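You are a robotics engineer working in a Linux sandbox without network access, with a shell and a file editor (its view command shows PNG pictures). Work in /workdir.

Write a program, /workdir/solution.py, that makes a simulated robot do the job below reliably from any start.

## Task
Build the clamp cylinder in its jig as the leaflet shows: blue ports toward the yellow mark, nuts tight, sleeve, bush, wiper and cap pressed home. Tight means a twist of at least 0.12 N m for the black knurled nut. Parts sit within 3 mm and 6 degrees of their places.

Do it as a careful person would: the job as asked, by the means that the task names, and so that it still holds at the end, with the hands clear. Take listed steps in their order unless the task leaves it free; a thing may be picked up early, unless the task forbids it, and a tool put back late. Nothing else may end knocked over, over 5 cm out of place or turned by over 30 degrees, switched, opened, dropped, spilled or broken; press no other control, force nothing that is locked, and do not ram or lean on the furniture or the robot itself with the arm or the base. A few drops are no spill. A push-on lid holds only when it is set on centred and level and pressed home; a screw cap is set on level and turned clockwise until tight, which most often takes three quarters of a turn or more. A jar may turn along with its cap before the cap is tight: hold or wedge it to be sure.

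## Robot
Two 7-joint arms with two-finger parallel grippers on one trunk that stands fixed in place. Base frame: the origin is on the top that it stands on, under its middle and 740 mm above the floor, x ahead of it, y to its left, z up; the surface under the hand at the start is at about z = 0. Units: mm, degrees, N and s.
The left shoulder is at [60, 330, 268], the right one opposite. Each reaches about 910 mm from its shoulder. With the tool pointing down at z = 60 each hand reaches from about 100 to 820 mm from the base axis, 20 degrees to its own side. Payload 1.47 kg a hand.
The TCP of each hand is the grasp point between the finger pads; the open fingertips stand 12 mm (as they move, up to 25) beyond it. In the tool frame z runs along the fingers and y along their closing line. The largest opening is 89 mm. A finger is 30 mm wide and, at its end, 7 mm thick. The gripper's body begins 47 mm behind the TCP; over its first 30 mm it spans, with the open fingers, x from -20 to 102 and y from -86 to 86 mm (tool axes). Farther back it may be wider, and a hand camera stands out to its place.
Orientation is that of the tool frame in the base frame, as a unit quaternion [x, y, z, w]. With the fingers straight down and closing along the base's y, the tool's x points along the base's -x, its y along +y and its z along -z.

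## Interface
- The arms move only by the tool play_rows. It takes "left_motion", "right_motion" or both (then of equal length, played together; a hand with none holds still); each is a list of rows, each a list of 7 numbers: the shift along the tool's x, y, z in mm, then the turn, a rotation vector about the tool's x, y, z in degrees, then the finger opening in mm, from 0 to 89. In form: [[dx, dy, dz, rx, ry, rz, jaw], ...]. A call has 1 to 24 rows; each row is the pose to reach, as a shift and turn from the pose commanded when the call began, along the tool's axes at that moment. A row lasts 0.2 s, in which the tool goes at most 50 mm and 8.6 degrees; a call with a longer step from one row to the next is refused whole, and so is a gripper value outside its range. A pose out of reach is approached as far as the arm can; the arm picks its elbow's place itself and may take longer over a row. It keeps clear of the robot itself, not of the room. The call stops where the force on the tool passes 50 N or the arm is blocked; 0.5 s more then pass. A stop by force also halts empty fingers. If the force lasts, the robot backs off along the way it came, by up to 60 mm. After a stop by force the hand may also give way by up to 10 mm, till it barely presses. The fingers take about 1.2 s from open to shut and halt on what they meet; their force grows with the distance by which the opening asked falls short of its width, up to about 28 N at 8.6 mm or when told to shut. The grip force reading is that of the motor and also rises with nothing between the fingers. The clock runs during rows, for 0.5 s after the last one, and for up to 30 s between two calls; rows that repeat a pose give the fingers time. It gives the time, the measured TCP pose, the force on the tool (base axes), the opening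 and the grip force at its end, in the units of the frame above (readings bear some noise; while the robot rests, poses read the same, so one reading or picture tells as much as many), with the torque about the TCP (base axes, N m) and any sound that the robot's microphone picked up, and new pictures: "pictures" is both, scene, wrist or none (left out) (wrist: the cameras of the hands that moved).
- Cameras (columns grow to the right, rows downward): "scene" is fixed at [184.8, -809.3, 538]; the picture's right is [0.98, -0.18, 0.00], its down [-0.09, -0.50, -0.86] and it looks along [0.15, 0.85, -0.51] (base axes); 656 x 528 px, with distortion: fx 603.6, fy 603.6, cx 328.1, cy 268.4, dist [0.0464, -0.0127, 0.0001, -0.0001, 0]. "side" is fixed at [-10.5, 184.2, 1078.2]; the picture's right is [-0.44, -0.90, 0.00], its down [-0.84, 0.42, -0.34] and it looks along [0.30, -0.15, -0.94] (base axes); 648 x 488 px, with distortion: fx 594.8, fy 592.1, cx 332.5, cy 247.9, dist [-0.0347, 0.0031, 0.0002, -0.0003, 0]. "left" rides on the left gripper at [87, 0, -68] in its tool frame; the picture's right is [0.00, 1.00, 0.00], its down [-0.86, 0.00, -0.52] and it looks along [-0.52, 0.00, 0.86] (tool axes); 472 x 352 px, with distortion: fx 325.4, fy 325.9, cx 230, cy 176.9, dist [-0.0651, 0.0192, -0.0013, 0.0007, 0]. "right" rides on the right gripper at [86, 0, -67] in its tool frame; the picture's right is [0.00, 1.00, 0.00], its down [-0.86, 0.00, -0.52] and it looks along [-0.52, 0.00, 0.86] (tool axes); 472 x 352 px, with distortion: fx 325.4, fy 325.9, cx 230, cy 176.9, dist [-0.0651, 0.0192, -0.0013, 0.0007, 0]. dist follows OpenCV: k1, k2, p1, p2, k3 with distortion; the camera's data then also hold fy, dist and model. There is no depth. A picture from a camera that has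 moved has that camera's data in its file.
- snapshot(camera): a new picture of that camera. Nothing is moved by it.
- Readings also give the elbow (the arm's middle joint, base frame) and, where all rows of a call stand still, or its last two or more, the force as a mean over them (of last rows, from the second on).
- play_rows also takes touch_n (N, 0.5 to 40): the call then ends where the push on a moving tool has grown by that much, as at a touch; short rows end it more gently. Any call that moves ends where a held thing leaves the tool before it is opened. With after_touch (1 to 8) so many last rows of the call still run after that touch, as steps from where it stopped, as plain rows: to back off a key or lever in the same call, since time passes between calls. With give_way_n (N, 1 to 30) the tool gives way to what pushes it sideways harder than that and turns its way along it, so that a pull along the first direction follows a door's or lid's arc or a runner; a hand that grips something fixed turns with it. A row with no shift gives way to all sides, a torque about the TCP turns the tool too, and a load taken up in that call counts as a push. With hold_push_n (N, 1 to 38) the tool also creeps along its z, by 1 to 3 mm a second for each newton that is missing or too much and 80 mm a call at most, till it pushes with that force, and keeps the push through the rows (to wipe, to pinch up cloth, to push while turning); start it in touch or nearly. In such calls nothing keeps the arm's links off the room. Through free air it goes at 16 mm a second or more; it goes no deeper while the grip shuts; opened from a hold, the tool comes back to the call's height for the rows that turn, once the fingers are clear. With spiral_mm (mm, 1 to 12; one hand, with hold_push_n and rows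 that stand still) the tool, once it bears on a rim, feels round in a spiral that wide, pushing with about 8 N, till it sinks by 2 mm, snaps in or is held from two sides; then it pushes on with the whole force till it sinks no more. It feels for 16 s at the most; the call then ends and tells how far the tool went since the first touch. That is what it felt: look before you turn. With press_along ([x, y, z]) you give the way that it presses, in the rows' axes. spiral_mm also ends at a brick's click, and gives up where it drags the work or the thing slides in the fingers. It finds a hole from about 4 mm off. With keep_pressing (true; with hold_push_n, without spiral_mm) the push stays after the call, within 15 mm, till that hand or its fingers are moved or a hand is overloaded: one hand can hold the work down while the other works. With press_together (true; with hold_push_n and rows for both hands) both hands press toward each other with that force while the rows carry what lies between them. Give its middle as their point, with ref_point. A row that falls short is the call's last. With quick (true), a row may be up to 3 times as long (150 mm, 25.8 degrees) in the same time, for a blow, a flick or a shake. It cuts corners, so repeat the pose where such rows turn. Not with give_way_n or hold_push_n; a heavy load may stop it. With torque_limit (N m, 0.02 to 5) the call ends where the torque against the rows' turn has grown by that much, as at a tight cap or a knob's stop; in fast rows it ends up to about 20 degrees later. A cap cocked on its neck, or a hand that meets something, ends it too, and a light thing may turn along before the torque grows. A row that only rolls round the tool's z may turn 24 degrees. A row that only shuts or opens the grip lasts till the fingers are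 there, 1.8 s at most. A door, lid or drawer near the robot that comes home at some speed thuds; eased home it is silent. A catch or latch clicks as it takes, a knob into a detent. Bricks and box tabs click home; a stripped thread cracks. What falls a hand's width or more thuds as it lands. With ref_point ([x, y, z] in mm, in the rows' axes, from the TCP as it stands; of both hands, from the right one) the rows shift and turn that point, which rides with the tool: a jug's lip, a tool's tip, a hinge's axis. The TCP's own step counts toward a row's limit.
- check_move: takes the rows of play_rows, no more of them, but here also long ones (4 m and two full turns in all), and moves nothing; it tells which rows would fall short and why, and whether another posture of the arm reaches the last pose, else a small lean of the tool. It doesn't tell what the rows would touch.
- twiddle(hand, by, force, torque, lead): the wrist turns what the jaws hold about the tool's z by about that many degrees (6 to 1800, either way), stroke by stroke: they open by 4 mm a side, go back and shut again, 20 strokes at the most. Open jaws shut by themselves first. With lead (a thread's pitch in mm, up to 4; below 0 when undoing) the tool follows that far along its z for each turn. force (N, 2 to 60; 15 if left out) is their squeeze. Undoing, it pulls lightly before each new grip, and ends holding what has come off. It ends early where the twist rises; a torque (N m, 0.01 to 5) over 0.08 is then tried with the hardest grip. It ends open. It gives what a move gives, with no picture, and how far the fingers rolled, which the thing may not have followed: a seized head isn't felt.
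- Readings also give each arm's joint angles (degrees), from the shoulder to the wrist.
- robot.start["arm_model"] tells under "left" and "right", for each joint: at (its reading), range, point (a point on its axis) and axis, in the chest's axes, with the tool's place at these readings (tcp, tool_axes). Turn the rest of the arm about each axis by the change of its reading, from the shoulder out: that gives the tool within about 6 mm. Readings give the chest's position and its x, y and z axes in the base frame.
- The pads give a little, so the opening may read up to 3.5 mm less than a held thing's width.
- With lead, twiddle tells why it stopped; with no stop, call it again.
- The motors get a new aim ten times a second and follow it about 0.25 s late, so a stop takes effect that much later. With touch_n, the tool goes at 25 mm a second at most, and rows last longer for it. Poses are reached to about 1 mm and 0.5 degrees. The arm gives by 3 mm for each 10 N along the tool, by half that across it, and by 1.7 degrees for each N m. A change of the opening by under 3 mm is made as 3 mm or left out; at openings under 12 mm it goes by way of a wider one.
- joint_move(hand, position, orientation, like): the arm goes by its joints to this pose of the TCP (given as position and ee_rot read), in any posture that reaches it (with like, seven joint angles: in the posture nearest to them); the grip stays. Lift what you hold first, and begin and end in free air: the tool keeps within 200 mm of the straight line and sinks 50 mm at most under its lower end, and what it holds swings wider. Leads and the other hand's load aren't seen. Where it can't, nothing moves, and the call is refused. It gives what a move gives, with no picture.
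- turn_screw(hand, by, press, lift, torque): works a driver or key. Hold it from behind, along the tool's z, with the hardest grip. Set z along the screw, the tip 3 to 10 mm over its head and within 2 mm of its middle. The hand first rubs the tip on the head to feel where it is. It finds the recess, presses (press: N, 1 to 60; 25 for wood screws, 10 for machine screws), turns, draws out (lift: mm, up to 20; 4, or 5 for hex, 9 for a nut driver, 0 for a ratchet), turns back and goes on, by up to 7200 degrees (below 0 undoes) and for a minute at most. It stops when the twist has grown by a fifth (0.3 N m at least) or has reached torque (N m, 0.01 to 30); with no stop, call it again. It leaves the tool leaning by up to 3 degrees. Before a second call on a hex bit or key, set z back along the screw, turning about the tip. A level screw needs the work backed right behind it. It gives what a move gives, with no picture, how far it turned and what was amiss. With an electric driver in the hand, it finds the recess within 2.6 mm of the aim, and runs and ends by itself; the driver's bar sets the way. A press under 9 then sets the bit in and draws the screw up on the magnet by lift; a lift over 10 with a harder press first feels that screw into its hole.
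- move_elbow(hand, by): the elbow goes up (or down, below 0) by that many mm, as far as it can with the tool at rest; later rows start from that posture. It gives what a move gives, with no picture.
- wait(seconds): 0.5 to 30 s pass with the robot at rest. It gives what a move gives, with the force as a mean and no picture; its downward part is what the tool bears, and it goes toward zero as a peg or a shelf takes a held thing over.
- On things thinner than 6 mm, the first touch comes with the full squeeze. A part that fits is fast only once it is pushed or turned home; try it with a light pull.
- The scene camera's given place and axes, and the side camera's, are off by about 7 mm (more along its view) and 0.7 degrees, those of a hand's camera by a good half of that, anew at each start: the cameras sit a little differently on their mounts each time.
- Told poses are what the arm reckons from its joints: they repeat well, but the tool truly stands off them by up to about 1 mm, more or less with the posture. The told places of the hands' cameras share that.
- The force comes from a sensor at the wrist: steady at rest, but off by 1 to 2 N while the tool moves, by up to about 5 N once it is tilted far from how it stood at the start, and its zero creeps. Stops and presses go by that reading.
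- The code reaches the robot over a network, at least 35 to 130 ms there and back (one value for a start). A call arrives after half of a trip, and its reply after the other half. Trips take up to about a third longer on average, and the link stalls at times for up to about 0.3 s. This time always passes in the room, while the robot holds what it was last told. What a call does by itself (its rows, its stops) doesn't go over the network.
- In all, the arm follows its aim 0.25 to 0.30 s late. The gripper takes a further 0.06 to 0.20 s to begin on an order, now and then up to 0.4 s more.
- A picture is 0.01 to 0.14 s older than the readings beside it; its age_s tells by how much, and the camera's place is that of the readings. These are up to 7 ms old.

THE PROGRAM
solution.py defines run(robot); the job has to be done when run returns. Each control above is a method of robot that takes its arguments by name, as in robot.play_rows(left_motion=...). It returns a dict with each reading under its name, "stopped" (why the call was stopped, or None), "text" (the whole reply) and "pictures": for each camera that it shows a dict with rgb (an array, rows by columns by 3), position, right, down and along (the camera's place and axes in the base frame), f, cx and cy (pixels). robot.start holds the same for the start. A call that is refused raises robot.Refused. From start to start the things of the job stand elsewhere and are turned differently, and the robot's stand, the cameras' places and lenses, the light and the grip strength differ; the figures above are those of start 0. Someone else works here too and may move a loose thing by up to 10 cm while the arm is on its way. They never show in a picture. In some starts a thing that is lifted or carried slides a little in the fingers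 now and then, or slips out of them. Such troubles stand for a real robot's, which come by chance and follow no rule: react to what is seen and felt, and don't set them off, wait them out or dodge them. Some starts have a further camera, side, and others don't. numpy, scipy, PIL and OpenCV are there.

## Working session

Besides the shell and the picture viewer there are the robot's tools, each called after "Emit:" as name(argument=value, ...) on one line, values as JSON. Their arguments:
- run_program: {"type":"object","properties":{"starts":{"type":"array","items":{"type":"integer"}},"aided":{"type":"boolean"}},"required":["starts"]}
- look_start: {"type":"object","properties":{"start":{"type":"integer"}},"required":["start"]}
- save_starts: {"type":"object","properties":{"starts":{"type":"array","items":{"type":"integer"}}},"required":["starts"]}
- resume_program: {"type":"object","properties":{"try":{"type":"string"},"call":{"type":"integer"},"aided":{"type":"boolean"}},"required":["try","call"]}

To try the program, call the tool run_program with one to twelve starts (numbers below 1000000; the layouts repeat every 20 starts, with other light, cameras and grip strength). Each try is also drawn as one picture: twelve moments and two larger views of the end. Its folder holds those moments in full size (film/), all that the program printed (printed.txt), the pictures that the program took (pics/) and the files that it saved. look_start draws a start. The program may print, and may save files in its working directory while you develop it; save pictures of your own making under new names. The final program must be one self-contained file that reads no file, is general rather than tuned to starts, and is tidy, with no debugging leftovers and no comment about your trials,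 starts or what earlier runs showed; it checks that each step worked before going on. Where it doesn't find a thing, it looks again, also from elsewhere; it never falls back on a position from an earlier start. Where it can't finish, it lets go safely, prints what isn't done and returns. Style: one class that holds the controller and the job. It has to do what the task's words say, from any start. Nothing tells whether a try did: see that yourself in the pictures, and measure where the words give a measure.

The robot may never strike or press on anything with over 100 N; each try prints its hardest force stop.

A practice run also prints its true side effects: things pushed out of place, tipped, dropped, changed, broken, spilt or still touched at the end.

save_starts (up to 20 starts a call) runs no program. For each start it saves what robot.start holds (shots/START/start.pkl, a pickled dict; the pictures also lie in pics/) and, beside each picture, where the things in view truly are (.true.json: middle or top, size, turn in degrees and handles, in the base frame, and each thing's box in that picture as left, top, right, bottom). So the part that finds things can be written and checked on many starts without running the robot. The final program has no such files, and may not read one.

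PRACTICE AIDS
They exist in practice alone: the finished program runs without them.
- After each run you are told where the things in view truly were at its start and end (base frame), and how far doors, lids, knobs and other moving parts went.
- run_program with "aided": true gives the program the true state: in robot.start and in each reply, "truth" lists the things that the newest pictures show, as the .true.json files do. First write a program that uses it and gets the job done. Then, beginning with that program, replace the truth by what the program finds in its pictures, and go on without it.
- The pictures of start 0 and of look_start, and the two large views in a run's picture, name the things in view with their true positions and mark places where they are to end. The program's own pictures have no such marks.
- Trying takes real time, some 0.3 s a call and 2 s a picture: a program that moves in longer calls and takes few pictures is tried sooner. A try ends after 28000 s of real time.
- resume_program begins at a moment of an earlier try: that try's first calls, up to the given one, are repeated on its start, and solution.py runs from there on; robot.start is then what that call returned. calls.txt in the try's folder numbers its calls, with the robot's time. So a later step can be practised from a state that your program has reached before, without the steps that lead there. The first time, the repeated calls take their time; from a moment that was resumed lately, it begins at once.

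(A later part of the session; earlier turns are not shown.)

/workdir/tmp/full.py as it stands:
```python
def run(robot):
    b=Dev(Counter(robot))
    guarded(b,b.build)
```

Emit:
run_program(starts=[10,15,16,17], aided=true)

```text
start 10: the program ran to its end; ended at 852 s after 523 calls; force stops 0; side effects: none; picture: runs/040_start10/film.png
truly, at the start (base frame, mm): end cover middle [452.0, 128.0, 59.0], turned 139.0 degrees; piston rod middle [331.0, 156.0, 64.0], turned -71.0 degrees; black gasket middle [462.0, 361.0, 28.0], turned -88.0 degrees; black gasket middle [465.0, 277.0, 28.0], turned -88.0 degrees; blue piston seal middle [372.0, 358.0, 29.0], turned -88.0 degrees; white guide ring middle [375.0, 274.0, 29.0], turned -88.0 degrees; dark piston plate middle [552.0, 364.0, 29.0], turned -88.0 degrees; cylinder barrel middle [275.0, 46.0, 28.0], turned -5.0 degrees; rod cover middle [542.0, -100.0, 14.0], turned 158.0 degrees; brass cushion sleeve middle [536.0, 8.0, 7.0], turned -136.0 degrees; bronze rod bush middle [301.0, -88.0, 12.0], turned -131.0 degrees; green wiper ring middle [491.0, -300.0, 30.0], turned -96.0 degrees; red thread cap middle [227.0, -317.0, 9.0], turned -56.0 degrees; black knurled nut middle [228.0, -24.0, 8.0], turned -36.0 degrees; black knurled nut middle [447.0, -150.0, 8.0], turned 141.0 degrees; black knurled nut middle [405.0, -247.0, 26.0], turned 114.0 degrees
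truly, at the end (base frame, mm): end cover middle [400.0, 0.0, 69.0], turned -90.0 degrees; piston rod middle [400.0, -1.0, 91.0], turned -131.0 degrees; black gasket middle [400.0, -1.0, 92.0], turned -88.0 degrees; black gasket middle [400.0, 0.0, 32.0], turned -89.0 degrees; blue piston seal middle [400.0, 0.0, 47.0], turned -86.0 degrees; white guide ring middle [400.0, 0.0, 53.0], turned -78.0 degrees; dark piston plate middle [400.0, 0.0, 59.0], turned -88.0 degrees; cylinder barrel middle [400.0, 0.0, 62.0], turned -65.0 degrees; rod cover middle [400.0, -1.0, 99.0], turned -90.0 degrees; brass cushion sleeve middle [400.0, -1.0, 70.0], turned -105.0 degrees; bronze rod bush middle [301.0, -88.0, 12.0], turned -131.0 degrees; green wiper ring middle [491.0, -300.0, 30.0], turned -96.0 degrees; red thread cap middle [227.0, -317.0, 9.0], turned -56.0 degrees; black knurled nut middle [422.0, -22.0, 122.0], turned 81.0 degrees; black knurled nut middle [447.0, -150.0, 8.0], turned 141.0 degrees; black knurled nut middle [378.0, 22.0, 122.0], turned 156.0 degrees
FAIL t 852.3 13 Unfinished('no way was found to take hold of the nut')

start 15: the program ran to its end; ended at 286 s after 183 calls; force stops 0; side effects: none; picture: runs/040_start15/film.png
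truly, at the start (base frame, mm): end cover middle [511.0, 224.0, 59.0], turned 7.0 degrees; piston rod middle [181.0, 388.0, 64.0], turned 173.0 degrees; black gasket middle [434.0, 445.0, 28.0], turned -113.0 degrees; black gasket middle [402.0, 368.0, 28.0], turned -113.0 degrees; blue piston seal middle [351.0, 480.0, 29.0], turned -113.0 degrees; white guide ring middle [319.0, 402.0, 29.0], turned -113.0 degrees; dark piston plate middle [517.0, 410.0, 29.0], turned -113.0 degrees; cylinder barrel middle [178.0, 103.0, 28.0], turned 38.0 degrees; rod cover middle [323.0, -179.0, 14.0], turned -103.0 degrees; brass cushion sleeve middle [362.0, -17.0, 7.0], turned 60.0 degrees; bronze rod bush middle [412.0, 223.0, 12.0], turned -70.0 degrees; green wiper ring middle [492.0, -182.0, 30.0], turned -80.0 degrees; red thread cap middle [289.0, -309.0, 9.0], turned -129.0 degrees; black knurled nut middle [242.0, 197.0, 8.0], turned -5.0 degrees; black knurled nut middle [434.0, -176.0, 26.0], turned -15.0 degrees; black knurled nut middle [275.0, 24.0, 8.0], turned -6.0 degrees
truly, at the end (base frame, mm): end cover middle [400.0, 100.0, 69.0], turned -90.0 degrees; piston rod middle [181.0, 388.0, 64.0], turned 173.0 degrees; black gasket middle [400.0, 100.0, 32.0], turned -102.0 degrees; black gasket middle [402.0, 368.0, 28.0], turned -113.0 degrees; blue piston seal middle [351.0, 480.0, 29.0], turned -113.0 degrees; white guide ring middle [319.0, 402.0, 29.0], turned -113.0 degrees; dark piston plate middle [517.0, 410.0, 29.0], turned -113.0 degrees; cylinder barrel middle [178.0, 103.0, 28.0], turned 38.0 degrees; rod cover middle [323.0, -179.0, 14.0], turned -103.0 degrees; brass cushion sleeve middle [362.0, -17.0, 7.0], turned 60.0 degrees; bronze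 rod bush middle [412.0, 223.0, 12.0], turned -70.0 degrees; green wiper ring middle [492.0, -182.0, 30.0], turned -80.0 degrees; red thread cap middle [289.0, -309.0, 9.0], turned -129.0 degrees; black knurled nut middle [242.0, 197.0, 8.0], turned -5.0 degrees; black knurled nut middle [434.0, -176.0, 26.0], turned -15.0 degrees; black knurled nut middle [275.0, 24.0, 8.0], turned -6.0 degrees
FAIL t 285.8 2 Unfinished('the piston rod could not be put in')

start 16: the program ran to its end; ended at 614 s after 575 calls; force stops 0; side effects: none; picture: runs/040_start16/film.png
truly, at the start (base frame, mm): end cover middle [345.0, 29.0, 59.0], turned 146.0 degrees; piston rod middle [451.0, 28.0, 64.0], turned 172.0 degrees; black gasket middle [397.0, 276.0, 28.0], turned -68.0 degrees; black gasket middle [428.0, 198.0, 28.0], turned -68.0 degrees; blue piston seal middle [313.0, 243.0, 29.0], turned -68.0 degrees; white guide ring middle [344.0, 165.0, 29.0], turned -68.0 degrees; dark piston plate middle [480.0, 309.0, 29.0], turned -68.0 degrees; cylinder barrel middle [529.0, -95.0, 28.0], turned -33.0 degrees; rod cover middle [242.0, -193.0, 14.0], turned -94.0 degrees; brass cushion sleeve middle [257.0, -432.0, 7.0], turned -45.0 degrees; bronze rod bush middle [397.0, -540.0, 12.0], turned 140.0 degrees; green wiper ring middle [400.0, -417.0, 30.0], turned -91.0 degrees; red thread cap middle [504.0, -274.0, 9.0], turned -58.0 degrees; black knurled nut middle [381.0, -230.0, 8.0], turned -159.0 degrees; black knurled nut middle [308.0, -311.0, 26.0], turned -1.0 degrees; black knurled nut middle [244.0, -96.0, 8.0], turned -142.0 degrees
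truly, at the end (base frame, mm): end cover middle [400.0, -100.0, 69.0], turned -90.0 degrees; piston rod middle [400.0, -100.0, 91.0], turned 126.0 degrees; black gasket middle [400.0, -100.0, 92.0], turned -169.0 degrees; black gasket middle [400.0, -100.0, 32.0], turned -100.0 degrees; blue piston seal middle [400.0, -100.0, 47.0], turned -97.0 degrees; white guide ring middle [400.0, -100.0, 53.0], turned -99.0 degrees; dark piston plate middle [400.0, -100.0, 59.0], turned -170.0 degrees; cylinder barrel middle [400.0, -100.0, 62.0], turned -62.0 degrees; rod cover middle [242.0, -193.0, 14.0], turned -94.0 degrees; brass cushion sleeve middle [400.0, -100.0, 70.0], turned 151.0 degrees; bronze rod bush middle [397.0, -540.0, 12.0], turned 140.0 degrees; green wiper ring middle [400.0, -417.0, 30.0], turned -91.0 degrees; red thread cap middle [504.0, -274.0, 9.0], turned -58.0 degrees; black knurled nut middle [381.0, -230.0, 8.0], turned -159.0 degrees; black knurled nut middle [308.0, -311.0, 26.0], turned -1.0 degrees; black knurled nut middle [244.0, -96.0, 8.0], turned -142.0 degrees
FAIL t 613.3 9 Unfinished('it could not be seen which way round the rod cover lies')

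start 17: the program ran to its end; ended at 893 s after 548 calls; force stops 0; side effects: none; picture: runs/040_start17/film.png
truly, at the start (base frame, mm): end cover middle [344.0, 361.0, 59.0], turned 43.0 degrees; piston rod middle [481.0, 411.0, 64.0], turned -92.0 degrees; black gasket middle [291.0, 588.0, 28.0], turned -111.0 degrees; black gasket middle [262.0, 510.0, 28.0], turned -111.0 degrees; blue piston seal middle [207.0, 620.0, 29.0], turned -111.0 degrees; white guide ring middle [178.0, 541.0, 29.0], turned -111.0 degrees; dark piston plate middle [376.0, 557.0, 29.0], turned -111.0 degrees; cylinder barrel middle [429.0, -168.0, 28.0], turned -96.0 degrees; rod cover middle [430.0, -55.0, 14.0], turned -2.0 degrees; brass cushion sleeve middle [323.0, -192.0, 7.0], turned 149.0 degrees; bronze rod bush middle [174.0, 272.0, 12.0], turned -105.0 degrees; green wiper ring middle [320.0, -90.0, 30.0], turned -90.0 degrees; red thread cap middle [244.0, -197.0, 9.0], turned -141.0 degrees; black knurled nut middle [459.0, 283.0, 8.0], turned 107.0 degrees; black knurled nut middle [211.0, -83.0, 8.0], turned 37.0 degrees; black knurled nut middle [194.0, -123.0, 8.0], turned -46.0 degrees
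truly, at the end (base frame, mm): end cover middle [350.0, 200.0, 69.0], turned -90.0 degrees; piston rod middle [350.0, 200.0, 91.0], turned -107.0 degrees; black gasket middle [349.0, 200.0, 92.0], turned -98.0 degrees; black gasket middle [350.0, 200.0, 32.0], turned -99.0 degrees; blue piston seal middle [350.0, 200.0, 47.0], turned -105.0 degrees; white guide ring middle [350.0, 200.0, 53.0], turned -104.0 degrees; dark piston plate middle [350.0, 201.0, 59.0], turned -102.0 degrees; cylinder barrel middle [350.0, 200.0, 62.0], turned -35.0 degrees; rod cover middle [418.0, -122.0, 14.0], turned 10.0 degrees; brass cushion sleeve middle [350.0, 200.0, 70.0], turned -122.0 degrees; green wiper ring middle [516.0, -102.0, 4.0], turned -46.0 degrees; red thread cap middle [350.0, -255.0, 9.0], turned -126.0 degrees; black knurled nut middle [372.0, 178.0, 122.0], turned 51.0 degrees; black knurled nut middle [211.0, -83.0, 8.0], turned 37.0 degrees; black knurled nut middle [372.0, 222.0, 122.0], turned -159.0 degrees; black knurled nut middle [328.0, 178.0, 122.0], turned 36.0 degrees
FAIL t 892.6 13 Unfinished('no way was found to take hold of the nut')
```

```bash
cd /workdir; cut -c1-190 runs/040_start10/log.txt | head -230
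```

```text
take_stock() t0
  survey() t0
  survey -> [view0,view1,view2,view3] cpu3.7
  add_parts([view0,view1,view2,view3]) t40
  search([400.   -0.1   0. ], fn) t40
clear_jig() t40
install(end cover) t40
CP end cover call 36 t 40.5
  fetch(end cover) t40
    orient(end cover@[452.3 130.   56.5] z[0.0, 0.0, 1.0]) t40
      look_at([471.3 151.8   8. ], 230) t40
        look 15 left 
      look_at -> view15 cpu0.1
      measure True end cover@[451.6 128.8  58.6] z[-0.0, 0.0, 1.0]
    choose_grasp(end cover@[451.6 128.8  58.6] z[-0.0, 0.0, 1.0], fn) t56
    choose_grasp -> grasp(right yaw184 lean0 aside0 d14.0 o80 c0.0) cpu0.4
    pick(end cover@[451.6 128.8  58.6] z[-0.0, 0.0, 1.0], grasp(right yaw184 lean0 aside0 d14.0 o80 c0.0)) t56
      look 16 right 
      measure True end cover@[451.5 128.3  57.7] z[-0.0, 0.0, 1.0]
      look 17 right 
      measure True end cover@[451.6 128.   57.9] z[-0.0, 0.0, 1.0]
          feel->True to [451.6 128.   99.6] t 70.6 [451.4 127.9  99.7] e [-0.2 -0.1  0.1] F [0.1, 0.0, 0.3] T [0.0, 0.02, 0.0] w 79.9 
    pick -> True cpu0.2
  fetch -> True cpu0.7
  insert(end cover) t74
    look 18 right end cov[-0.0, 1.1, 103.0]t0
    measure_held(view18) t80
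    measure_held -> True cpu0.0
    measure_seat(view18, end cover@[400.   -0.1  68.5] z[0.0, 0.0, 1.0]) t80
    measure_seat -> {position=[399.5   0.   68.5]} cpu0.0
    lower(right, [399.7  -0.2 108.3], 4.50) t81
          feel->True to [399.7  -0.2 108.3] t 82.8 [399.4  -0.2 109.9] e [-0.3 -0.   1.6] F [0.0, -0.9, 0.6] T [-0.02, 0.05, 0.03] w 67.7 
    lower -> 1.56 cpu0.0
    let_go(75) t83
    let_go -> end cover@[399.1   0.   68.1] z[0.0, 0.0, 1.0] cpu0.0
    look 19 right end cov[-0.0, 0.1, 69.0]t0
  insert -> True cpu0.1
install(gasket) t87
CP gasket call 62 t 87.0
  fetch(gasket) t87
    orient(gasket@[464.8 277.5  29. ] z[0.0, 0.0, 1.0]) t87
    choose_grasp(gasket@[464.8 277.5  29. ] z[0.0, 0.0, 1.0], fn) t87
    choose_grasp -> grasp(left yaw180 lean0 aside0 d7.5 o64 c0.0) cpu9.8
    pick(gasket@[464.8 277.5  29. ] z[0.0, 0.0, 1.0], grasp(left yaw180 lean0 aside0 d7.5 o64 c0.0)) t87
      look 20 left end cov[-0.0, 0.1, 69.0]t0
      measure True gasket@[465.2 277.3  28.7] z[0.0, 0.0, 1.0]
      look 21 left end cov[-0.0, 0.1, 69.0]t0
      measure True gasket@[465.3 277.3  29. ] z[-0.0, -0.0, 1.0]
          feel->True to [465.3 277.3  46.1] t 109.8 [465.7 276.9  46.3] e [ 0.4 -0.4  0.2] F [-0.2, 0.1, 0.2] T [-0.02, -0.05, 0.0] w 64.1 
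      STOPPED 110.9 play_rows stopped in row 1 (left hand): the held thing left the tool; the commanded pose is now the measured o
    pick -> True cpu0.2
  fetch -> True cpu10.0
  insert(gasket) t113
    look 22 left end cov[-0.0, 0.1, 69.0]t0 gasket[-1.0, 0.1, 150.0]t0
    measure_held(view22) t118
    measure_held -> True cpu0.0
    measure_seat(view22, gasket@[400.   -0.1  32. ] z[0.0, 0.0, 1.0]) t118
    measure_seat -> {position=[400.5  -0.2  32. ]} cpu0.0
    lower(left, [400.9  -0.3  83.9], 4.50) t119
          feel->True to [400.9  -0.3  83.9] t 123.4 [401.2   0.1  84. ] e [0.3 0.4 0.1] F [0.1, -0.2, 0.1] T [0.03, 0.0, -0.01] w 36.5 
    lower -> 0.13 cpu0.0
    let_go(59) t123
    let_go -> gasket@[400.8   0.1  66.1] z[-0.0, 0.0, 1.0] cpu0.0
    look 23 left gasket[-0.0, 0.1, 32.0]t0
  insert -> True cpu0.3
install(piston rod) t127
CP piston rod call 85 t 127.4
  fetch(piston rod) t127
    orient(piston rod@[331.1 158.3  61.6] z[0.0, 0.0, 1.0]) t127
    choose_grasp(piston rod@[331.1 158.3  61.6] z[0.0, 0.0, 1.0], fn) t127
    choose_grasp -> grasp(right yaw240 lean0 aside0 d12.0 o24 c0.0) cpu1.1
    pick(piston rod@[331.1 158.3  61.6] z[0.0, 0.0, 1.0], grasp(right yaw240 lean0 aside0 d12.0 o24 c0.0)) t127
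      look 24 right gasket[-0.0, 0.1, 32.0]t0
      measure True piston rod@[331.7 156.6  63.5] z[-0.0, -0.0, 1.0]
      look 25 right gasket[-0.0, 0.1, 32.0]t0
      measure True piston rod@[331.7 156.9  63.4] z[-0.0, -0.0, 1.0]
          feel->True to [331.7 156.9 110.2] t 142.8 [332.3 156.3 110.3] e [ 0.6 -0.6  0.1] F [-0.4, 0.2, 0.4] T [-0.02, -0.06, 0.0] w 23.5 
    pick -> True cpu0.2
  fetch -> True cpu1.2
  insert(piston rod) t147
    look 26 right piston [-1.0, 0.1, 212.0]t0 gasket[-0.0, 0.1, 32.0]t0
    measure_held(view26) t151
    measure_held -> True cpu0.0
    measure_seat(view26, piston rod@[400.   -0.1  90.5] z[0.0, 0.0, 1.0]) t151
    measure_seat -> {position=[399.5   0.   90.5]} cpu0.0
    lower(right, [399.4  -0.  135.5], 4.50) t152
      STOPPED 159.0 play_rows stopped in row 3 (right hand): the force on the tool changed by as much as was asked; the commanded 
          feel->True to [399.4  -0.  135.5] t 160.5 [399.6  -0.2 137.4] e [ 0.2 -0.2  1.9] F [0.9, -0.2, 2.5] T [-0.08, -0.1, 0.01] w 12.0 
    lower -> 1.95 cpu0.0
    let_go(19.00) t160
    let_go -> piston rod@[400.   -0.1  90.4] z[-0.01, -0.0, 1.0] cpu0.0
    look 27 right piston [-1.0, 0.1, 91.0]t0
  insert -> True cpu0.1
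install(blue seal) t164
CP blue seal call 110 t 164.5
  fetch(blue seal) t164
    orient(blue seal@[372.2 358.9  31. ] z[0.0, 0.0, 1.0]) t164
    choose_grasp(blue seal@[372.2 358.9  31. ] z[0.0, 0.0, 1.0], fn) t164
    choose_grasp -> grasp(left yaw180 lean0 aside0 d5.5 o51 c0.1) cpu9.4
    pick(blue seal@[372.2 358.9  31. ] z[0.0, 0.0, 1.0], grasp(left yaw180 lean0 aside0 d5.5 o51 c0.1)) t164
      look 28 left piston [-1.0, 0.1, 91.0]t0
      measure True blue seal@[372.6 358.2  29.9] z[0.0, -0.0, 1.0]
      look 29 left piston [-1.0, 0.1, 91.0]t0
      measure True blue seal@[372.7 358.4  29.8] z[-0.0, -0.0, 1.0]
          feel->True to [372.7 358.4  48.6] t 187.4 [372.4 358.5  48.7] e [-0.3  0.1  0.1] F [-0.2, -0.3, -0.1] T [0.03, -0.06, 0.0] w 51.1 
    pick -> True cpu0.1
  fetch -> True cpu9.5
  insert(blue seal) t190
    look 30 left piston [-1.0, 0.1, 91.0]t0 blue se[-1.0, -0.9, 179.0]t0
    measure_held(view30) t195
    measure_held -> True cpu0.0
    measure_seat(view30, blue seal@[400.   -0.1  47. ] z[0.0, 0.0, 1.0]) t195
    measure_seat -> {position=[400.5  -0.2  47. ]} cpu0.0
    lower(left, [400.3  -0.2 110.1], 4.50) t196
          feel->True to [400.3  -0.2 110.1] t 199.8 [400.5  -0.1 110.3] e [0.2 0.1 0.2] F [-0.2, 0.4, -0.2] T [-0.06, -0.03, 0.0] w 39.1 
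    lower -> 0.19 cpu0.0
    let_go(46) t200
    let_go -> blue seal@[400.8  -0.2  91.2] z[0.0, 0.0, 1.0] cpu0.0
    look 31 left blue se[-1.0, -0.9, 54.0]t24
  insert -> True cpu0.3
install(white ring) t204
CP white ring call 133 t 203.7
  fetch(white ring) t204
    orient(white ring@[375.1 274.9  28.9] z[0.0, 0.0, 1.0]) t204
    choose_grasp(white ring@[375.1 274.9  28.9] z[0.0, 0.0, 1.0], fn) t204
    choose_grasp -> grasp(left yaw165 lean0 aside0 d5.5 o51 c0.1) cpu8.3
    pick(white ring@[375.1 274.9  28.9] z[0.0, 0.0, 1.0], grasp(left yaw165 lean0 aside0 d5.5 o51 c0.1)) t204
      look 32 left blue se[-1.0, -0.9, 54.0]t24
      measure True white ring@[375.8 274.2  29.1] z[0.0, -0.0, 1.0]
      look 33 left blue se[-1.0, -0.9, 54.0]t24
      measure True white ring@[376.  274.   29.6] z[0.0, -0.0, 1.0]
          feel->True to [376.  274.   48.4] t 220.1 [375.7 274.   48.6] e [-0.3 -0.   0.2] F [-0.1, -0.3, -0.2] T [0.05, -0.02, 0.0] w 51.1 
    pick -> True cpu0.1
  fetch -> True cpu8.4
  insert(white ring) t224
    look 34 left blue se[-1.0, -0.9, 54.0]t24 white r[-1.0, 0.1, 179.0]t0
    measure_held(view34) t229
    measure_held -> True cpu0.0
    measure_seat(view34, white ring@[400.   -0.1  53. ] z[0.0, 0.0, 1.0]) t229
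    measure_seat -> {position=[400.5  -0.2  53. ]} cpu0.0
    lower(left, [400.3  -0.3 110.1], 4.50) t230
          feel->True to [400.3  -0.3 110.1] t 234.4 [400.6  -0.2 110.6] e [0.3 0.1 0.5] F [0.0, 0.1, -0.3] T [-0.03, -0.03, 0.01] w 37.7 
    lower -> 0.47 cpu0.0
    let_go(46) t234
    let_go -> white ring@[400.9  -0.2  91.5] z[-0.0, 0.0, 1.0] cpu0.0
    look 35 left white r[-1.0, -1.9, 60.0]t24
  insert -> True cpu0.3
install(piston plate) t240
CP piston plate call 155 t 239.5
  fetch(piston plate) t240
    orient(piston plate@[551.9 364.6  31.1] z[0.0, 0.0, 1.0]) t240
    choose_grasp(piston plate@[551.9 364.6  31.1] z[0.0, 0.0, 1.0], fn) t240
    choose_grasp -> grasp(left yaw180 lean0 aside0 d5.5 o50 c0.0) cpu5.5
    pick(piston plate@[551.9 364.6  31.1] z[0.0, 0.0, 1.0], grasp(left yaw180 lean0 aside0 d5.5 o50 c0.0)) t240
      look 36 left white r[-1.0, -1.9, 60.0]t24
      measure True piston plate@[551.8 364.5  28.8] z[-0.0, 0.0, 1.0]
      look 37 left white r[-1.0, -1.9, 60.0]t24
      measure True piston plate@[551.6 364.4  28.3] z[-0.0, 0.0, 1.0]
          feel->True to [551.6 364.4  47.2] t 254.6 [552.1 364.   47.4] e [ 0.5 -0.4  0.2] F [-0.2, -0.2, -0.4] T [0.04, -0.07, 0.0] w 49.9 
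    pick -> True cpu0.1
  fetch -> True cpu5.6
  insert(piston plate) t258
    look 38 left white r[-1.0, -1.9, 60.0]t24 piston [1.0, 0.1, 180.0]t0
    measure_held(view38) t263
    measure_held -> True cpu0.0
    measure_seat(view38, piston plate@[400.   -0.1  59. ] z[0.0, 0.0, 1.0]) t263
    measure_seat -> {position=[400.5  -0.2  59. ]} cpu0.0
    lower(left, [401.3  -0.3 110. ], 4.50) t264
          feel->True to [401.3  -0.3 110. ] t 268.5 [401.1  -0.2 110. ] e [-0.2  0.1  0. ] F [-0.2, 0.0, -1.2] T [0.04, 0.03, 0.0] w 37.9 
    lower -> 0.03 cpu0.0
    let_go(45) t268
    let_go -> piston plate@[400.4  -0.1  91. ] z[0.0, -0.0, 1.0] cpu0.0
    look 39 left piston [-0.0, 0.1, 59.0]t0
  insert -> True cpu0.3
install(sleeve) t272
CP sleeve call 177 t 272.4
  fetch(sleeve) t272
    orient(sleeve@[536.7   7.8   5.9] z[-0.0, 0.0, 1.0]) t272
    choose_grasp(sleeve@[536.7   7.8   5.9] z[-0.0, 0.0, 1.0], fn) t272
    choose_grasp -> grasp(left yaw150 lean0 aside0 d3.9 o32 c0.2) cpu2.7
    pick(sleeve@[536.7   7.8   5.9] z[-0.0, 0.0, 1.0], grasp(left yaw150 lean0 aside0 d3.9 o32 c0.2)) t272
      look 40 left piston [-0.0, 0.1, 59.0]t0
      measure True sleeve@[536.4   8.6   7.2] z[0.0, 0.0, 1.0]
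      look 41 left piston [-0.0, 0.1, 59.0]t0
      measure True sleeve@[536.2   8.6   7.1] z[0.0, 0.0, 1.0]
          feel->True to [536.2   8.6  28.6] t 283.2 [536.5   8.6  29.2] e [ 0.3 -0.   0.6] F [0.1, -0.4, -0.5] T [0.05, 0.0, 0.01] w 31.7 
    pick -> True cpu0.1
  fetch -> True cpu2.8
  insert(sleeve) t286
    look 42 left piston [-0.0, 0.1, 59.0]t0 sleeve[-0.0, -0.9, 183.0]t0
    measure_held(view42) t290
    measure_held -> True cpu0.0
    measure_seat(view42, sleeve@[400.   -0.1  69.5] z[0.0, 0.0, 1.0]) t290
    measure_seat -> {position=[400.5  -0.2  69.5]} cpu0.0
    lower(left, [400.8  -0.2 117.5], 4.50) t291
      STOPPED 293.4 play_rows stopped in row 7 (left hand): the force on the tool changed by as much as was asked; the commanded p
          feel->False to [400.8  -0.2 117.5] t 294.2 [401.3  -0.4 167.5] e [ 0.1 -0.1  0.7] F [-0.8, 0.1, 1.1] T [0.08, -0.02, 0.0] w 19.2 
          feel->True to [399.5  -0.2 117.5] t 299.0 [399.9   0.  117.2] e [ 0.4  0.2 -0.3] F [0.7, 0.0, -0.4] T [0.05, -0.03, -0.01] w 19.2 
    lower -> -0.26 cpu0.0
    let_go(27) t299
    let_go -> sleeve@[399.7   0.1  95.2] z[-0.0, -0.0, 1.0] cpu0.0
    look 43 left sleeve[-0.0, 0.1, 71.0]t0
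  insert -> True cpu0.3
  press_home(sleeve, 0) t304
    station([[[398.3  -1.8 105.6],arr,13.50],[[401.8  -1.8 105.6],arr,13.50],[[401.8   1.6 105.6],arr,13.50],[[398.3   1.6 105.6],arr,13.50]]) t304
    station -> {position=[402.3  -2.  105.6] opening=13.50 cost=0.00 hand=left} cpu0.1
    look 44 left sleeve[-0.0, 0.1, 71.0]t0
        feel->True to [402.3  -2.  111.6] t 313.8 [402.2  -1.8 111.8] e [-0.1  0.2  0.2] F [0.5, -0.2, 0.0] T [0.03, 0.01, 0.02] w 13.7 
      STOPPED 315.5 play_rows stopped in row 6 (left hand): the force on the tool changed by as much as was asked; the commanded p
        feel->False to [402.3  -2.  101.6] t 316.3 [402.6  -2.2 106.9] e [-0.   0.3  0.9] F [0.4, -0.9, 1.8] T [0.05, 0.06, 0.02] w 13.7 
    push_down(left, 10) t316
    push_down(left, 18) t318
    push_down(left, 26) t321
      HEARD 322.8 snap
install(barrel) t324
CP barrel call 214 t 324.5
  fetch(barrel) t324
    orient(barrel@[274.4  46.1  27.7] z[-0.0, 0.0, 1.0]) t324
    choose_grasp(barrel@[274.4  46.1  27.7] z[-0.0, 0.0, 1.0], fn) t324
    choose_grasp -> grasp(right yaw240 lean0 aside0 d5.0 o59 c0.0) cpu2.7
    pick(barrel@[274.4  46.1  27.7] z[-0.0, 0.0, 1.0], grasp(right yaw240 lean0 aside0 d5.0 o59 c0.0)) t324
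      look 45 right sleeve[-0.0, 0.1, 70.0]t0
      measure True barrel@[275.   45.9  28.1] z[0.0, 0.0, 1.0]
      look 46 right sleeve[-0.0, 0.1, 70.0]t0
      measure True barrel@[274.8  45.6  27.6] z[-0.0, -0.0, 1.0]
          feel->True to [274.8  45.6  69. ] t 341.2 [274.9  45.8  68.8] e [ 0.1  0.2 -0.2] F [0.0, 0.0, 0.3] T [0.01, 0.0, 0.0] w 59.3 
    pick -> True cpu0.2
  fetch -> True cpu2.9
  insert(barrel) t344
    look 47 right barrel[-0.0, 0.1, 204.0]t0 sleeve[-0.0, 0.1, 70.0]t0
```

```bash
cd /workdir && cat > tmp/lg.sh <<'EOF'
#!/bin/bash
# compact log: tmp/lg.sh RUN [from-pattern-line] 
grep -v -E "^CP|measure_held|measure_seat|let_go\(|orient\(|choose_grasp\(|fetch ->|fetch\(|changed by as much|lower\(|push_down" /workdir/runs/$1/log.txt | sed -E 's/ cpu0\.[0-9]//; s/z\[-?0\.0, -?0\.0, 1\.0\]//g; s/ T \[[^]]*\]//; s/^ +//; s/ +/ /g' | cut -c1-170
EOF
chmod +x tmp/lg.sh; tmp/lg.sh 040_start10 | awk '/install\(rod cover\)/{f=1} f' | head -150
```

```text
install(rod cover) t395
choose_grasp -> grasp(left yaw158 lean0 aside0 d6.5 o70 c0.0)
pick(rod cover@[ 544.1 -100. 13.3] , grasp(left yaw158 lean0 aside0 d6.5 o70 c0.0)) t395
look 53 left gasket[-0.0, -0.9, 92.0]t0 gasket[-0.0, 0.1, 32.0]t0
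measure True rod cover@[543.2 -99.5 14.8] 
look 54 left gasket[-0.0, -0.9, 92.0]t0 gasket[-0.0, 0.1, 32.0]t0
measure True rod cover@[543.5 -99.5 15.1] 
feel->True to [543.5 -99.5 35.6] t 403.8 [543.8 -99.7 36. ] e [ 0.3 -0.2 0.4] F [0.3, -0.6, -0.4] w 69.6 
pick -> True
insert(rod cover) t407
look 55 left gasket[-0.0, -0.9, 92.0]t0 gasket[-0.0, 0.1, 32.0]t0 rod cov[-0.0, -0.9, 189.0]t0
feel->False to [400.5 0.2 117.4] t 418.9 [400.4 0.2 120.8] e [ 0.2 -0.2 1.1] F [-1.2, 2.2, 1.8] w 58.1 
lower -> 3.35
let_go -> rod cover@[400.4 -0.2 99.9] 
look 56 left rod cov[-0.0, -0.9, 99.0]t0
insert -> True
install(nut) t423
choose_grasp -> grasp(right yaw233 lean0 aside6 d5.7 o28 c0.6) cpu1.0
pick(nut@[226.9 -24. 7.7] z[0.6, 0.8, 0.01], grasp(right yaw233 lean0 aside6 d5.7 o28 c0.6)) t423
look 57 right rod cov[-0.0, -0.9, 99.0]t0
measure True nut@[227.5 -24.1 7.9] z[0.59, 0.8, 0.02]
look 58 right rod cov[-0.0, -0.9, 99.0]t0
measure True nut@[227.8 -24.1 8.2] z[0.59, 0.81, 0.02]
feel->True to [224.3 -29. 27.8] t 440.1 [224.9 -28.7 27.7] e [ 0.6 0.3 -0.1] F [-0.3, 0.2, 0.6] w 28.1 
pick -> True
insert(nut) t443
look 59 right rod cov[-0.0, -0.9, 99.0]t0 nut[22.0, -20.9, 160.0]t1
feel->False to [435.4 -35.8 129.1] t 452.3 [435.6 -36. 132.4] e [0.1 0. 1. ] F [2.7, -3.8, 1.9] w 16.1 
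lower -> 3.28
let_go -> nut@[421.7 -22.2 127.3] 
look 60 right nut[22.0, -21.9, 128.0]t0
insert -> True
run_down(nut@[422. -22.1 122. ] ) t457
over_nut(nut@[422. -22.1 122. ] , 128.00) t457
station([[[422. -22.1 149. ],arr,22],[[422. -22.1 149. ],arr,22]]) t457
station -> {position=[421.5 -22. 149. ] opening=22 cost=0.09 hand=right}
look 61 right nut[22.0, -21.9, 128.0]t0
feel->True to [421.5 -22. 149. ] t 463.7 [421.7 -21.9 148.4] e [ 0.2 0.1 -0.6] F [-0.4, 0.5, 0.6] w 22.8 
over_nut -> right
install(nut) t536
choose_grasp -> grasp(right yaw120 lean0 aside6 d6.5 o28 c0.6)
pick(nut@[ 404.8 -246.8 28.3] z[-0.49, 0.87, -0.01], grasp(right yaw120 lean0 aside6 d6.5 o28 c0.6)) t536
look 62 right nut[22.0, -21.9, 122.0]t0
measure True nut@[ 404.5 -247.3 25.9] z[-0.49, 0.87, -0.02]
look 63 right nut[22.0, -21.9, 122.0]t0
measure True nut@[ 404.8 -247.5 26.7] z[-0.49, 0.87, -0.01]
feel->True to [ 401.8 -242.3 45.5] t 545.4 [ 401.8 -241.8 44.9] e [-0. 0.5 -0.6] F [-0.3, 0.6, 1.0] w 28.1 
pick -> True
insert(nut) t548
come_down FAILED right [365.1 34.8 165.2]
look 64 right nut[22.0, -21.9, 122.0]t0 nut[-21.0, 22.1, 159.0]t179
feel->False to [361.7 31.2 130.2] t 561.5 [361.8 31.5 141.3] e [-0.4 0. 0.6] F [-8.1, -1.1, -1.0] w 16.1 
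feel->False to [362.8 30.5 130.2] t 565.0 [361.7 30.8 141.7] e [-0.3 0.4 0.5] F [-7.0, -0.4, -1.7] w 16.1 
feel->True to [360.5 31.8 130.2] t 568.0 [360.5 31.6 129.8] e [-0. -0.2 -0.4] F [-6.9, -0.8, -3.5] w 16.1 
lower -> -0.40
feel->True to [360.5 31.8 148.2] t 569.3 [360.6 31.4 147.4] e [ 0.1 -0.4 -0.8] F [-6.6, -0.9, -3.4] w 16.1 
put_aside(False, False) t571
feel->False to [ 314.6 -188.1 26.6] t 577.9 [ 314.1 -188.1 27.4] e [-0.5 -0. 0.8] F [-1.7, -0.1, 4.9] w 16.1 
let_go -> nut@[ 319.5 -185. 9.1] z[0.86, 0.5, -0.0]
insert -> False
choose_grasp -> grasp(left yaw30 lean0 aside6 d5.1 o28 c0.7)
pick(nut@[ 319.5 -185. 7.1] z[0.86, 0.5, -0.0], grasp(left yaw30 lean0 aside6 d5.1 o28 c0.7)) t581
look 65 left nut[22.0, -21.9, 122.0]t0
measure True nut@[ 318.4 -182.2 8. ] z[0.87, 0.49, -0.01]
look 66 left nut[22.0, -21.9, 122.0]t0
measure True nut@[ 318.2 -182.4 8.6] z[0.87, 0.49, 0.0]
feel->True to [ 323.4 -179.5 28.8] t 595.7 [ 324. -179.3 29.2] e [0.6 0.2 0.4] F [0.6, -0.1, -0.4] w 27.6 
pick -> True
insert(nut) t599
look 67 left nut[22.0, -21.9, 122.0]t0 nut[-22.0, 21.1, 159.0]t0
feel->False to [388.8 39.5 130.6] t 609.0 [388.9 39.8 141.9] e [0. 0.2 0.8] F [0.3, 1.0, 1.2] w 14.9 
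feel->False to [388.2 38.4 130.6] t 612.3 [388.3 38.2 143.5] e [ 0. -0.1 1. ] F [0.2, 1.0, 1.4] w 14.9 
feel->False to [389.5 40.7 130.6] t 616.1 [389.2 40.7 134.2] e [-0.1 0. 1. ] F [0.1, 0.9, 1.7] w 14.9 
lower -> 3.60
let_go -> nut@[379. 22.9 127.6] 
look 68 left nut[22.0, -21.9, 122.0]t0 nut[-22.0, 22.1, 128.0]t0
insert -> True
run_down(nut@[378. 21.9 122. ] ) t621
over_nut(nut@[378. 21.9 122. ] , 128.00) t621
station([[[378. 21.9 149. ],arr,22],[[378. 21.9 149. ],arr,22]]) t621
station -> {position=[378.5 21.8 149. ] opening=22 cost=0.00 hand=left}
look 69 left nut[22.0, -21.9, 122.0]t0 nut[-22.0, 22.1, 128.0]t0
feel->True to [378.5 21.8 149. ] t 627.7 [378.9 21.8 148.7] e [ 0.4 0. -0.3] F [0.9, 0.1, -0.7] w 23.3 
over_nut -> left
install(nut) t699
choose_grasp -> grasp(left yaw95 lean0 aside6 d6.5 o28 c0.4)
pick(nut@[ 221.1 -207.6 10.7] z[-0.09, 1.0, 0.0], grasp(left yaw95 lean0 aside6 d6.5 o28 c0.4)) t699
look 70 left nut[22.0, -21.9, 122.0]t0 nut[-22.0, 22.1, 122.0]t0
measure True nut@[ 222.6 -207.9 7.9] z[-0.1, 1.0, -0.01]
look 71 left nut[22.0, -21.9, 122.0]t0 nut[-22.0, 22.1, 122.0]t0
measure True nut@[ 222.5 -208.2 8.7] z[-0.09, 1.0, 0.0]
feel->True to [ 221.9 -202.2 27.5] t 709.2 [ 222.2 -202.5 27.7] e [ 0.3 -0.3 0.2] F [1.0, -0.3, -0.6] w 28.1 
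pick -> True
insert(nut) t712
look 72 left nut[22.0, -21.9, 122.0]t0 nut[-22.0, 22.1, 122.0]t0
feel->True to [432.1 38.2 129.7] t 720.5 [431.9 38.1 129.6] e [-0.2 -0.1 -0.1] F [0.9, -0.1, -1.2] w 16.1 
lower -> -0.11
feel->True to [432.1 38.2 147.7] t 721.8 [432.1 38.3 147.9] e [0. 0.1 0.2] F [0.5, -0.5, -1.5] w 16.1 
put_aside(False, False) t724
feel->False to [ 317.1 -180.1 25.3] t 730.6 [ 317.7 -180.6 28.1] e [ 0.3 -0.3 1. ] F [0.1, 0.2, 1.5] w 16.1 
let_go -> nut@[ 320.5 -185.5 9.1] z[0.5, -0.87, -0.0]
insert -> False
choose_grasp -> grasp(left yaw120 lean0 aside-6 d6.5 o28 c0.4)
pick(nut@[ 320.5 -185.5 9.1] z[0.5, -0.87, -0.0], grasp(left yaw120 lean0 aside-6 d6.5 o28 c0.4)) t734
look 73 left nut[22.0, -21.9, 122.0]t0 nut[-22.0, 22.1, 122.0]t0
measure True nut@[ 323.2 -183.8 8. ] z[0.5, -0.86, 0.01]
look 74 left nut[22.0, -21.9, 122.0]t0 nut[-22.0, 22.1, 122.0]t0
measure True nut@[ 323.3 -184.2 8.5] z[0.5, -0.86, -0.02]
feel->True to [ 326.3 -189.4 27.3] t 742.9 [ 326.6 -189.3 27.6] e [0.3 0.1 0.3] F [0.2, -0.5, -0.6] w 27.6 
pick -> True
insert(nut) t746
REFUSED joint_move it found no way there; nothing moved
REFUSED joint_move it found no way there; nothing moved
REFUSED joint_move it found no way there; nothing moved
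come_down FAILED left [364.2 -35.9 164.9]
REFUSED joint_move it found no way there; nothing moved
REFUSED joint_move it found no way there; nothing moved
REFUSED joint_move it found no way there; nothing moved
come_down FAILED left [368.3 -39. 164.9]
REFUSED joint_move it found no way there; nothing moved
REFUSED joint_move it found no way there; nothing moved
look 75 left nut[22.0, -21.9, 122.0]t0 nut[-22.0, 22.1, 122.0]t0
feel->False to [432.3 38.7 129.9] t 766.9 [432.6 39.1 134.1] e [0.1 0.1 1. ] F [-0.1, 0.3, 2.1] w 14.9 
lower -> 4.25
let_go -> nut@[422.8 22.2 128.2] 
look 76 left nut[22.0, -21.9, 122.0]t0 nut[-22.0, 22.1, 122.0]t0
insert -> True
run_down(nut@[422. 21.9 122. ] ) t771
over_nut(nut@[422. 21.9 122. ] , 128.00) t771
station([[[422. 21.9 149. ],arr,22],[[422. 21.9 149. ],arr,22]]) t771
station -> {position=[422.5 21.8 149. ] opening=22 cost=0.09 hand=left}
look 77 left nut[22.0, -21.9, 122.0]t0 nut[-22.0, 22.1, 122.0]t0
feel->True to [422.5 21.8 149. ] t 780.7 [423. 21.7 148.6] e [ 0.5 -0.1 -0.4] F [0.6, -0.5, -0.5] w 23.3 
over_nut -> left
install(nut) t852
move_aside(nut@[ 448.4 -151.1 7.1] z[0.54, 0.84, 0.01]) t852
move_aside -> False
Traceback (most recent call last):
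File "solution.py", line 1920, in guarded
try: f(); print('DONE t',b.state['time'])
~^^
File "solution.py", line 1813, in build
self.install(step)
~~~~~~~~~~~~^^^^^^
File "solution.py", line 1905, in g
try: r=f(s,*a,**k)
~^^^^^^^^^^
File "solution.py", line 1897, in install
s.cp(step.name); return super().install(step)
~~~~~~~~~~~~~~~^^^^^^
```

```bash
cd /workdir && tmp/lg.sh 040_start15 | awk '/install\(piston rod\)/{f=1} f' | head -40; echo ======; tmp/lg.sh 040_start16 | awk '/install\(rod cover\)/{f=1} f' | head -40; echo =====;  tmp/lg.sh 040_start17 | grep -E "REFUSED|FAILED|STOPPED|install|False|move_aside|search" | head -90
```

```text
install(piston rod) t133
choose_grasp -> grasp(right yaw285 lean15 aside0 d12.0 o24 c1.0)
pick(piston rod@[181.1 388.4 65.5] , grasp(right yaw285 lean15 aside0 d12.0 o24 c1.0)) t133
REFUSED joint_move it found no way there; nothing moved
REFUSED joint_move it found no way there; nothing moved
REFUSED joint_move it found no way there; nothing moved
come_down FAILED right [182. 385.1 228.7]
pick -> False
choose_grasp -> grasp(left yaw210 lean-40 aside0 d12.0 o24 c1.3)
pick(piston rod@[181.1 388.4 65.5] , grasp(left yaw210 lean-40 aside0 d12.0 o24 c1.3)) t143
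look 25 left gasket[-0.7, 0.4, 32.0]t0
measure False piston rod@[181.1 388.4 65.5] 
search([181.1 388.4 65.5], fn) t152
look_at([181.1 388.4 0. ], 330) t152
look 26 left gasket[-0.7, 0.4, 32.0]t0
look_at -> view26
add_parts([view26], [-78.9 128.4], [441.1 648.4]) t156
pick -> False
choose_grasp -> grasp(right yaw285 lean15 aside0 d12.0 o24 c0.9)
pick(piston rod@[181.7 388.3 63.5] , grasp(right yaw285 lean15 aside0 d12.0 o24 c0.9)) t156
REFUSED joint_move it found no way there; nothing moved
REFUSED joint_move it found no way there; nothing moved
REFUSED joint_move it found no way there; nothing moved
come_down FAILED right [182.5 385. 226.7]
pick -> False
choose_grasp -> grasp(left yaw210 lean-40 aside0 d12.0 o24 c1.3)
pick(piston rod@[181.7 388.3 63.5] , grasp(left yaw210 lean-40 aside0 d12.0 o24 c1.3)) t165
look 27 left gasket[-0.7, 0.4, 32.0]t0
measure False piston rod@[181.7 388.3 63.5] 
search([181.7 388.3 63.5], fn) t173
look_at([181.7 388.3 0. ], 330) t173
look 28 left gasket[-0.7, 0.4, 32.0]t0
look_at -> view28
add_parts([view28], [-78.3 128.3], [441.7 648.3]) t177
pick -> False
choose_grasp -> grasp(right yaw285 lean15 aside0 d12.0 o24 c0.9)
pick(piston rod@[181.9 388.2 63.8] , grasp(right yaw285 lean15 aside0 d12.0 o24 c0.9)) t177
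REFUSED joint_move it found no way there; nothing moved
REFUSED joint_move it found no way there; nothing moved
REFUSED joint_move it found no way there; nothing moved
======
install(rod cover) t431
look_at([ 212.4 -191.3 17.9], 230) t431
REFUSED joint_move it found no way there; nothing moved
REFUSED joint_move it found no way there; nothing moved
REFUSED joint_move it found no way there; nothing moved
come_down FAILED left [ 198.2 -203.6 154.1]
REFUSED joint_move it found no way there; nothing moved
REFUSED joint_move it found no way there; nothing moved
REFUSED joint_move it found no way there; nothing moved
come_down FAILED left [ 195.5 -199.5 154.1]
REFUSED joint_move it found no way there; nothing moved
REFUSED joint_move it found no way there; nothing moved
REFUSED joint_move it found no way there; nothing moved
come_down FAILED left [ 193.9 -194.8 154.1]
REFUSED joint_move it found no way there; nothing moved
REFUSED joint_move it found no way there; nothing moved
REFUSED joint_move it found no way there; nothing moved
come_down FAILED left [ 193.6 -189.9 154.1]
REFUSED joint_move it found no way there; nothing moved
REFUSED joint_move it found no way there; nothing moved
REFUSED joint_move it found no way there; nothing moved
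come_down FAILED left [ 194.6 -185.1 154.1]
REFUSED joint_move it found no way there; nothing moved
REFUSED joint_move it found no way there; nothing moved
REFUSED joint_move it found no way there; nothing moved
come_down FAILED left [ 196.8 -180.7 154.1]
REFUSED joint_move it found no way there; nothing moved
REFUSED joint_move it found no way there; nothing moved
REFUSED joint_move it found no way there; nothing moved
come_down FAILED left [ 159.9 -201.5 144.6]
look 52 left gasket[0.1, 0.2, 92.0]t0 gasket[0.1, 0.2, 32.0]t0
look_at -> view52
measure True rod cover@[ 241.9 -193.6 14.1] 
look_at([ 213. -191.6 18.6], 230) t454
REFUSED joint_move it found no way there; nothing moved
REFUSED joint_move it found no way there; nothing moved
REFUSED joint_move it found no way there; nothing moved
come_down FAILED left [ 198.8 -204. 154.8]
REFUSED joint_move it found no way there; nothing moved
REFUSED joint_move it found no way there; nothing moved
=====
REFUSED joint_move it found no way there; nothing moved
REFUSED joint_move it found no way there; nothing moved
REFUSED joint_move it found no way there; nothing moved
come_down FAILED left [142.3 298.5 316.1]
REFUSED joint_move it found no way there; nothing moved
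REFUSED joint_move it found no way there; nothing moved
REFUSED joint_move it found no way there; nothing moved
come_down FAILED left [148.9 282.6 316.1]
REFUSED joint_move it found no way there; nothing moved
REFUSED joint_move it found no way there; nothing moved
REFUSED joint_move it found no way there; nothing moved
come_down FAILED left [159.4 362.3 316.1]
REFUSED joint_move it found no way there; nothing moved
REFUSED joint_move it found no way there; nothing moved
REFUSED joint_move it found no way there; nothing moved
come_down FAILED left [148.9 348.6 316.1]
REFUSED joint_move it found no way there; nothing moved
REFUSED joint_move it found no way there; nothing moved
REFUSED joint_move it found no way there; nothing moved
come_down FAILED left [159.4 268.9 316.1]
search([349.7 199.6 0. ], fn) t58
install(end cover) t58
feel->False to [349.6 199.3 108. ] t 90.2 [350.1 198.9 109.7] e [ 0.3 -0.3 1. ] F [-0.4, -0.1, -0.5] w 67.5 
install(gasket) t94
install(piston rod) t128
feel->False to [349.9 199.6 134.7] t 155.4 [350.2 199.5 137.5] e [ 0.6 -0.2 1.2] F [0.1, 0.6, 1.8] w 12.0 
install(blue seal) t160
install(white ring) t194
install(piston plate) t226
install(sleeve) t260
feel->False to [351.6 197.9 101.6] t 305.3 [352.2 197.8 106.6] e [ 0.3 -0. 0.8] F [0.7, 0.6, 3.2] w 13.2 
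install(barrel) t314
install(gasket) t353
install(rod cover) t384
install(nut) t424
put_aside(False, False) t448
insert -> False
feel->False to [338.5 159.3 130.1] t 489.1 [338.9 159. 133.2] e [ 0.1 -0.1 0.9] F [1.2, 0.5, 5.9] w 14.8 
install(nut) t571
feel->False to [377. 158.7 129.5] t 596.8 [376.9 158.8 132.9] e [ 0. -0.1 1. ] F [-0.2, 2.2, 5.5] w 16.0 
install(nut) t682
put_aside(False, False) t707
feel->False to [ 437. -119.8 25.8] t 713.0 [ 437.4 -120. 52.3] e [0. 1.5 1.1] F [-0.7, -0.3, 2.4] w 15.7 
insert -> False
feel->False to [381.2 237.9 130.4] t 740.7 [381.8 238.8 134.9] e [0.1 0.1 1. ] F [0.6, 3.9, 6.8] w 14.8 
install(nut) t828
move_aside(nut@[211.1 -83.4 8.2] z[-0.69, 0.72, -0.01]) t828
move_aside -> False
move_aside(wiper@[319.6 -90.2 31.4] ) t828
put_aside(False, True) t850
feel->False to [ 445.4 -109.8 26. ] t 856.9 [ 447.7 -108.5 52.3] e [0.3 0.1 0.8] F [-0.4, 0.0, 3.1] w 22.1 
move_aside -> True cpu1.5
move_aside(nut@[211.1 -83.4 8.2] z[-0.69, 0.72, -0.01]) t861
move_aside -> False
move_aside(cap@[ 244. -197.7 8.3] ) t861
put_aside(False, True) t881
move_aside -> True cpu1.0
move_aside(nut@[211.1 -83.4 8.2] z[-0.69, 0.72, -0.01]) t893
move_aside -> False
self.install(step)
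File "solution.py", line 1897, in install
s.cp(step.name); return super().install(step)
File "solution.py", line 1798, in install
```

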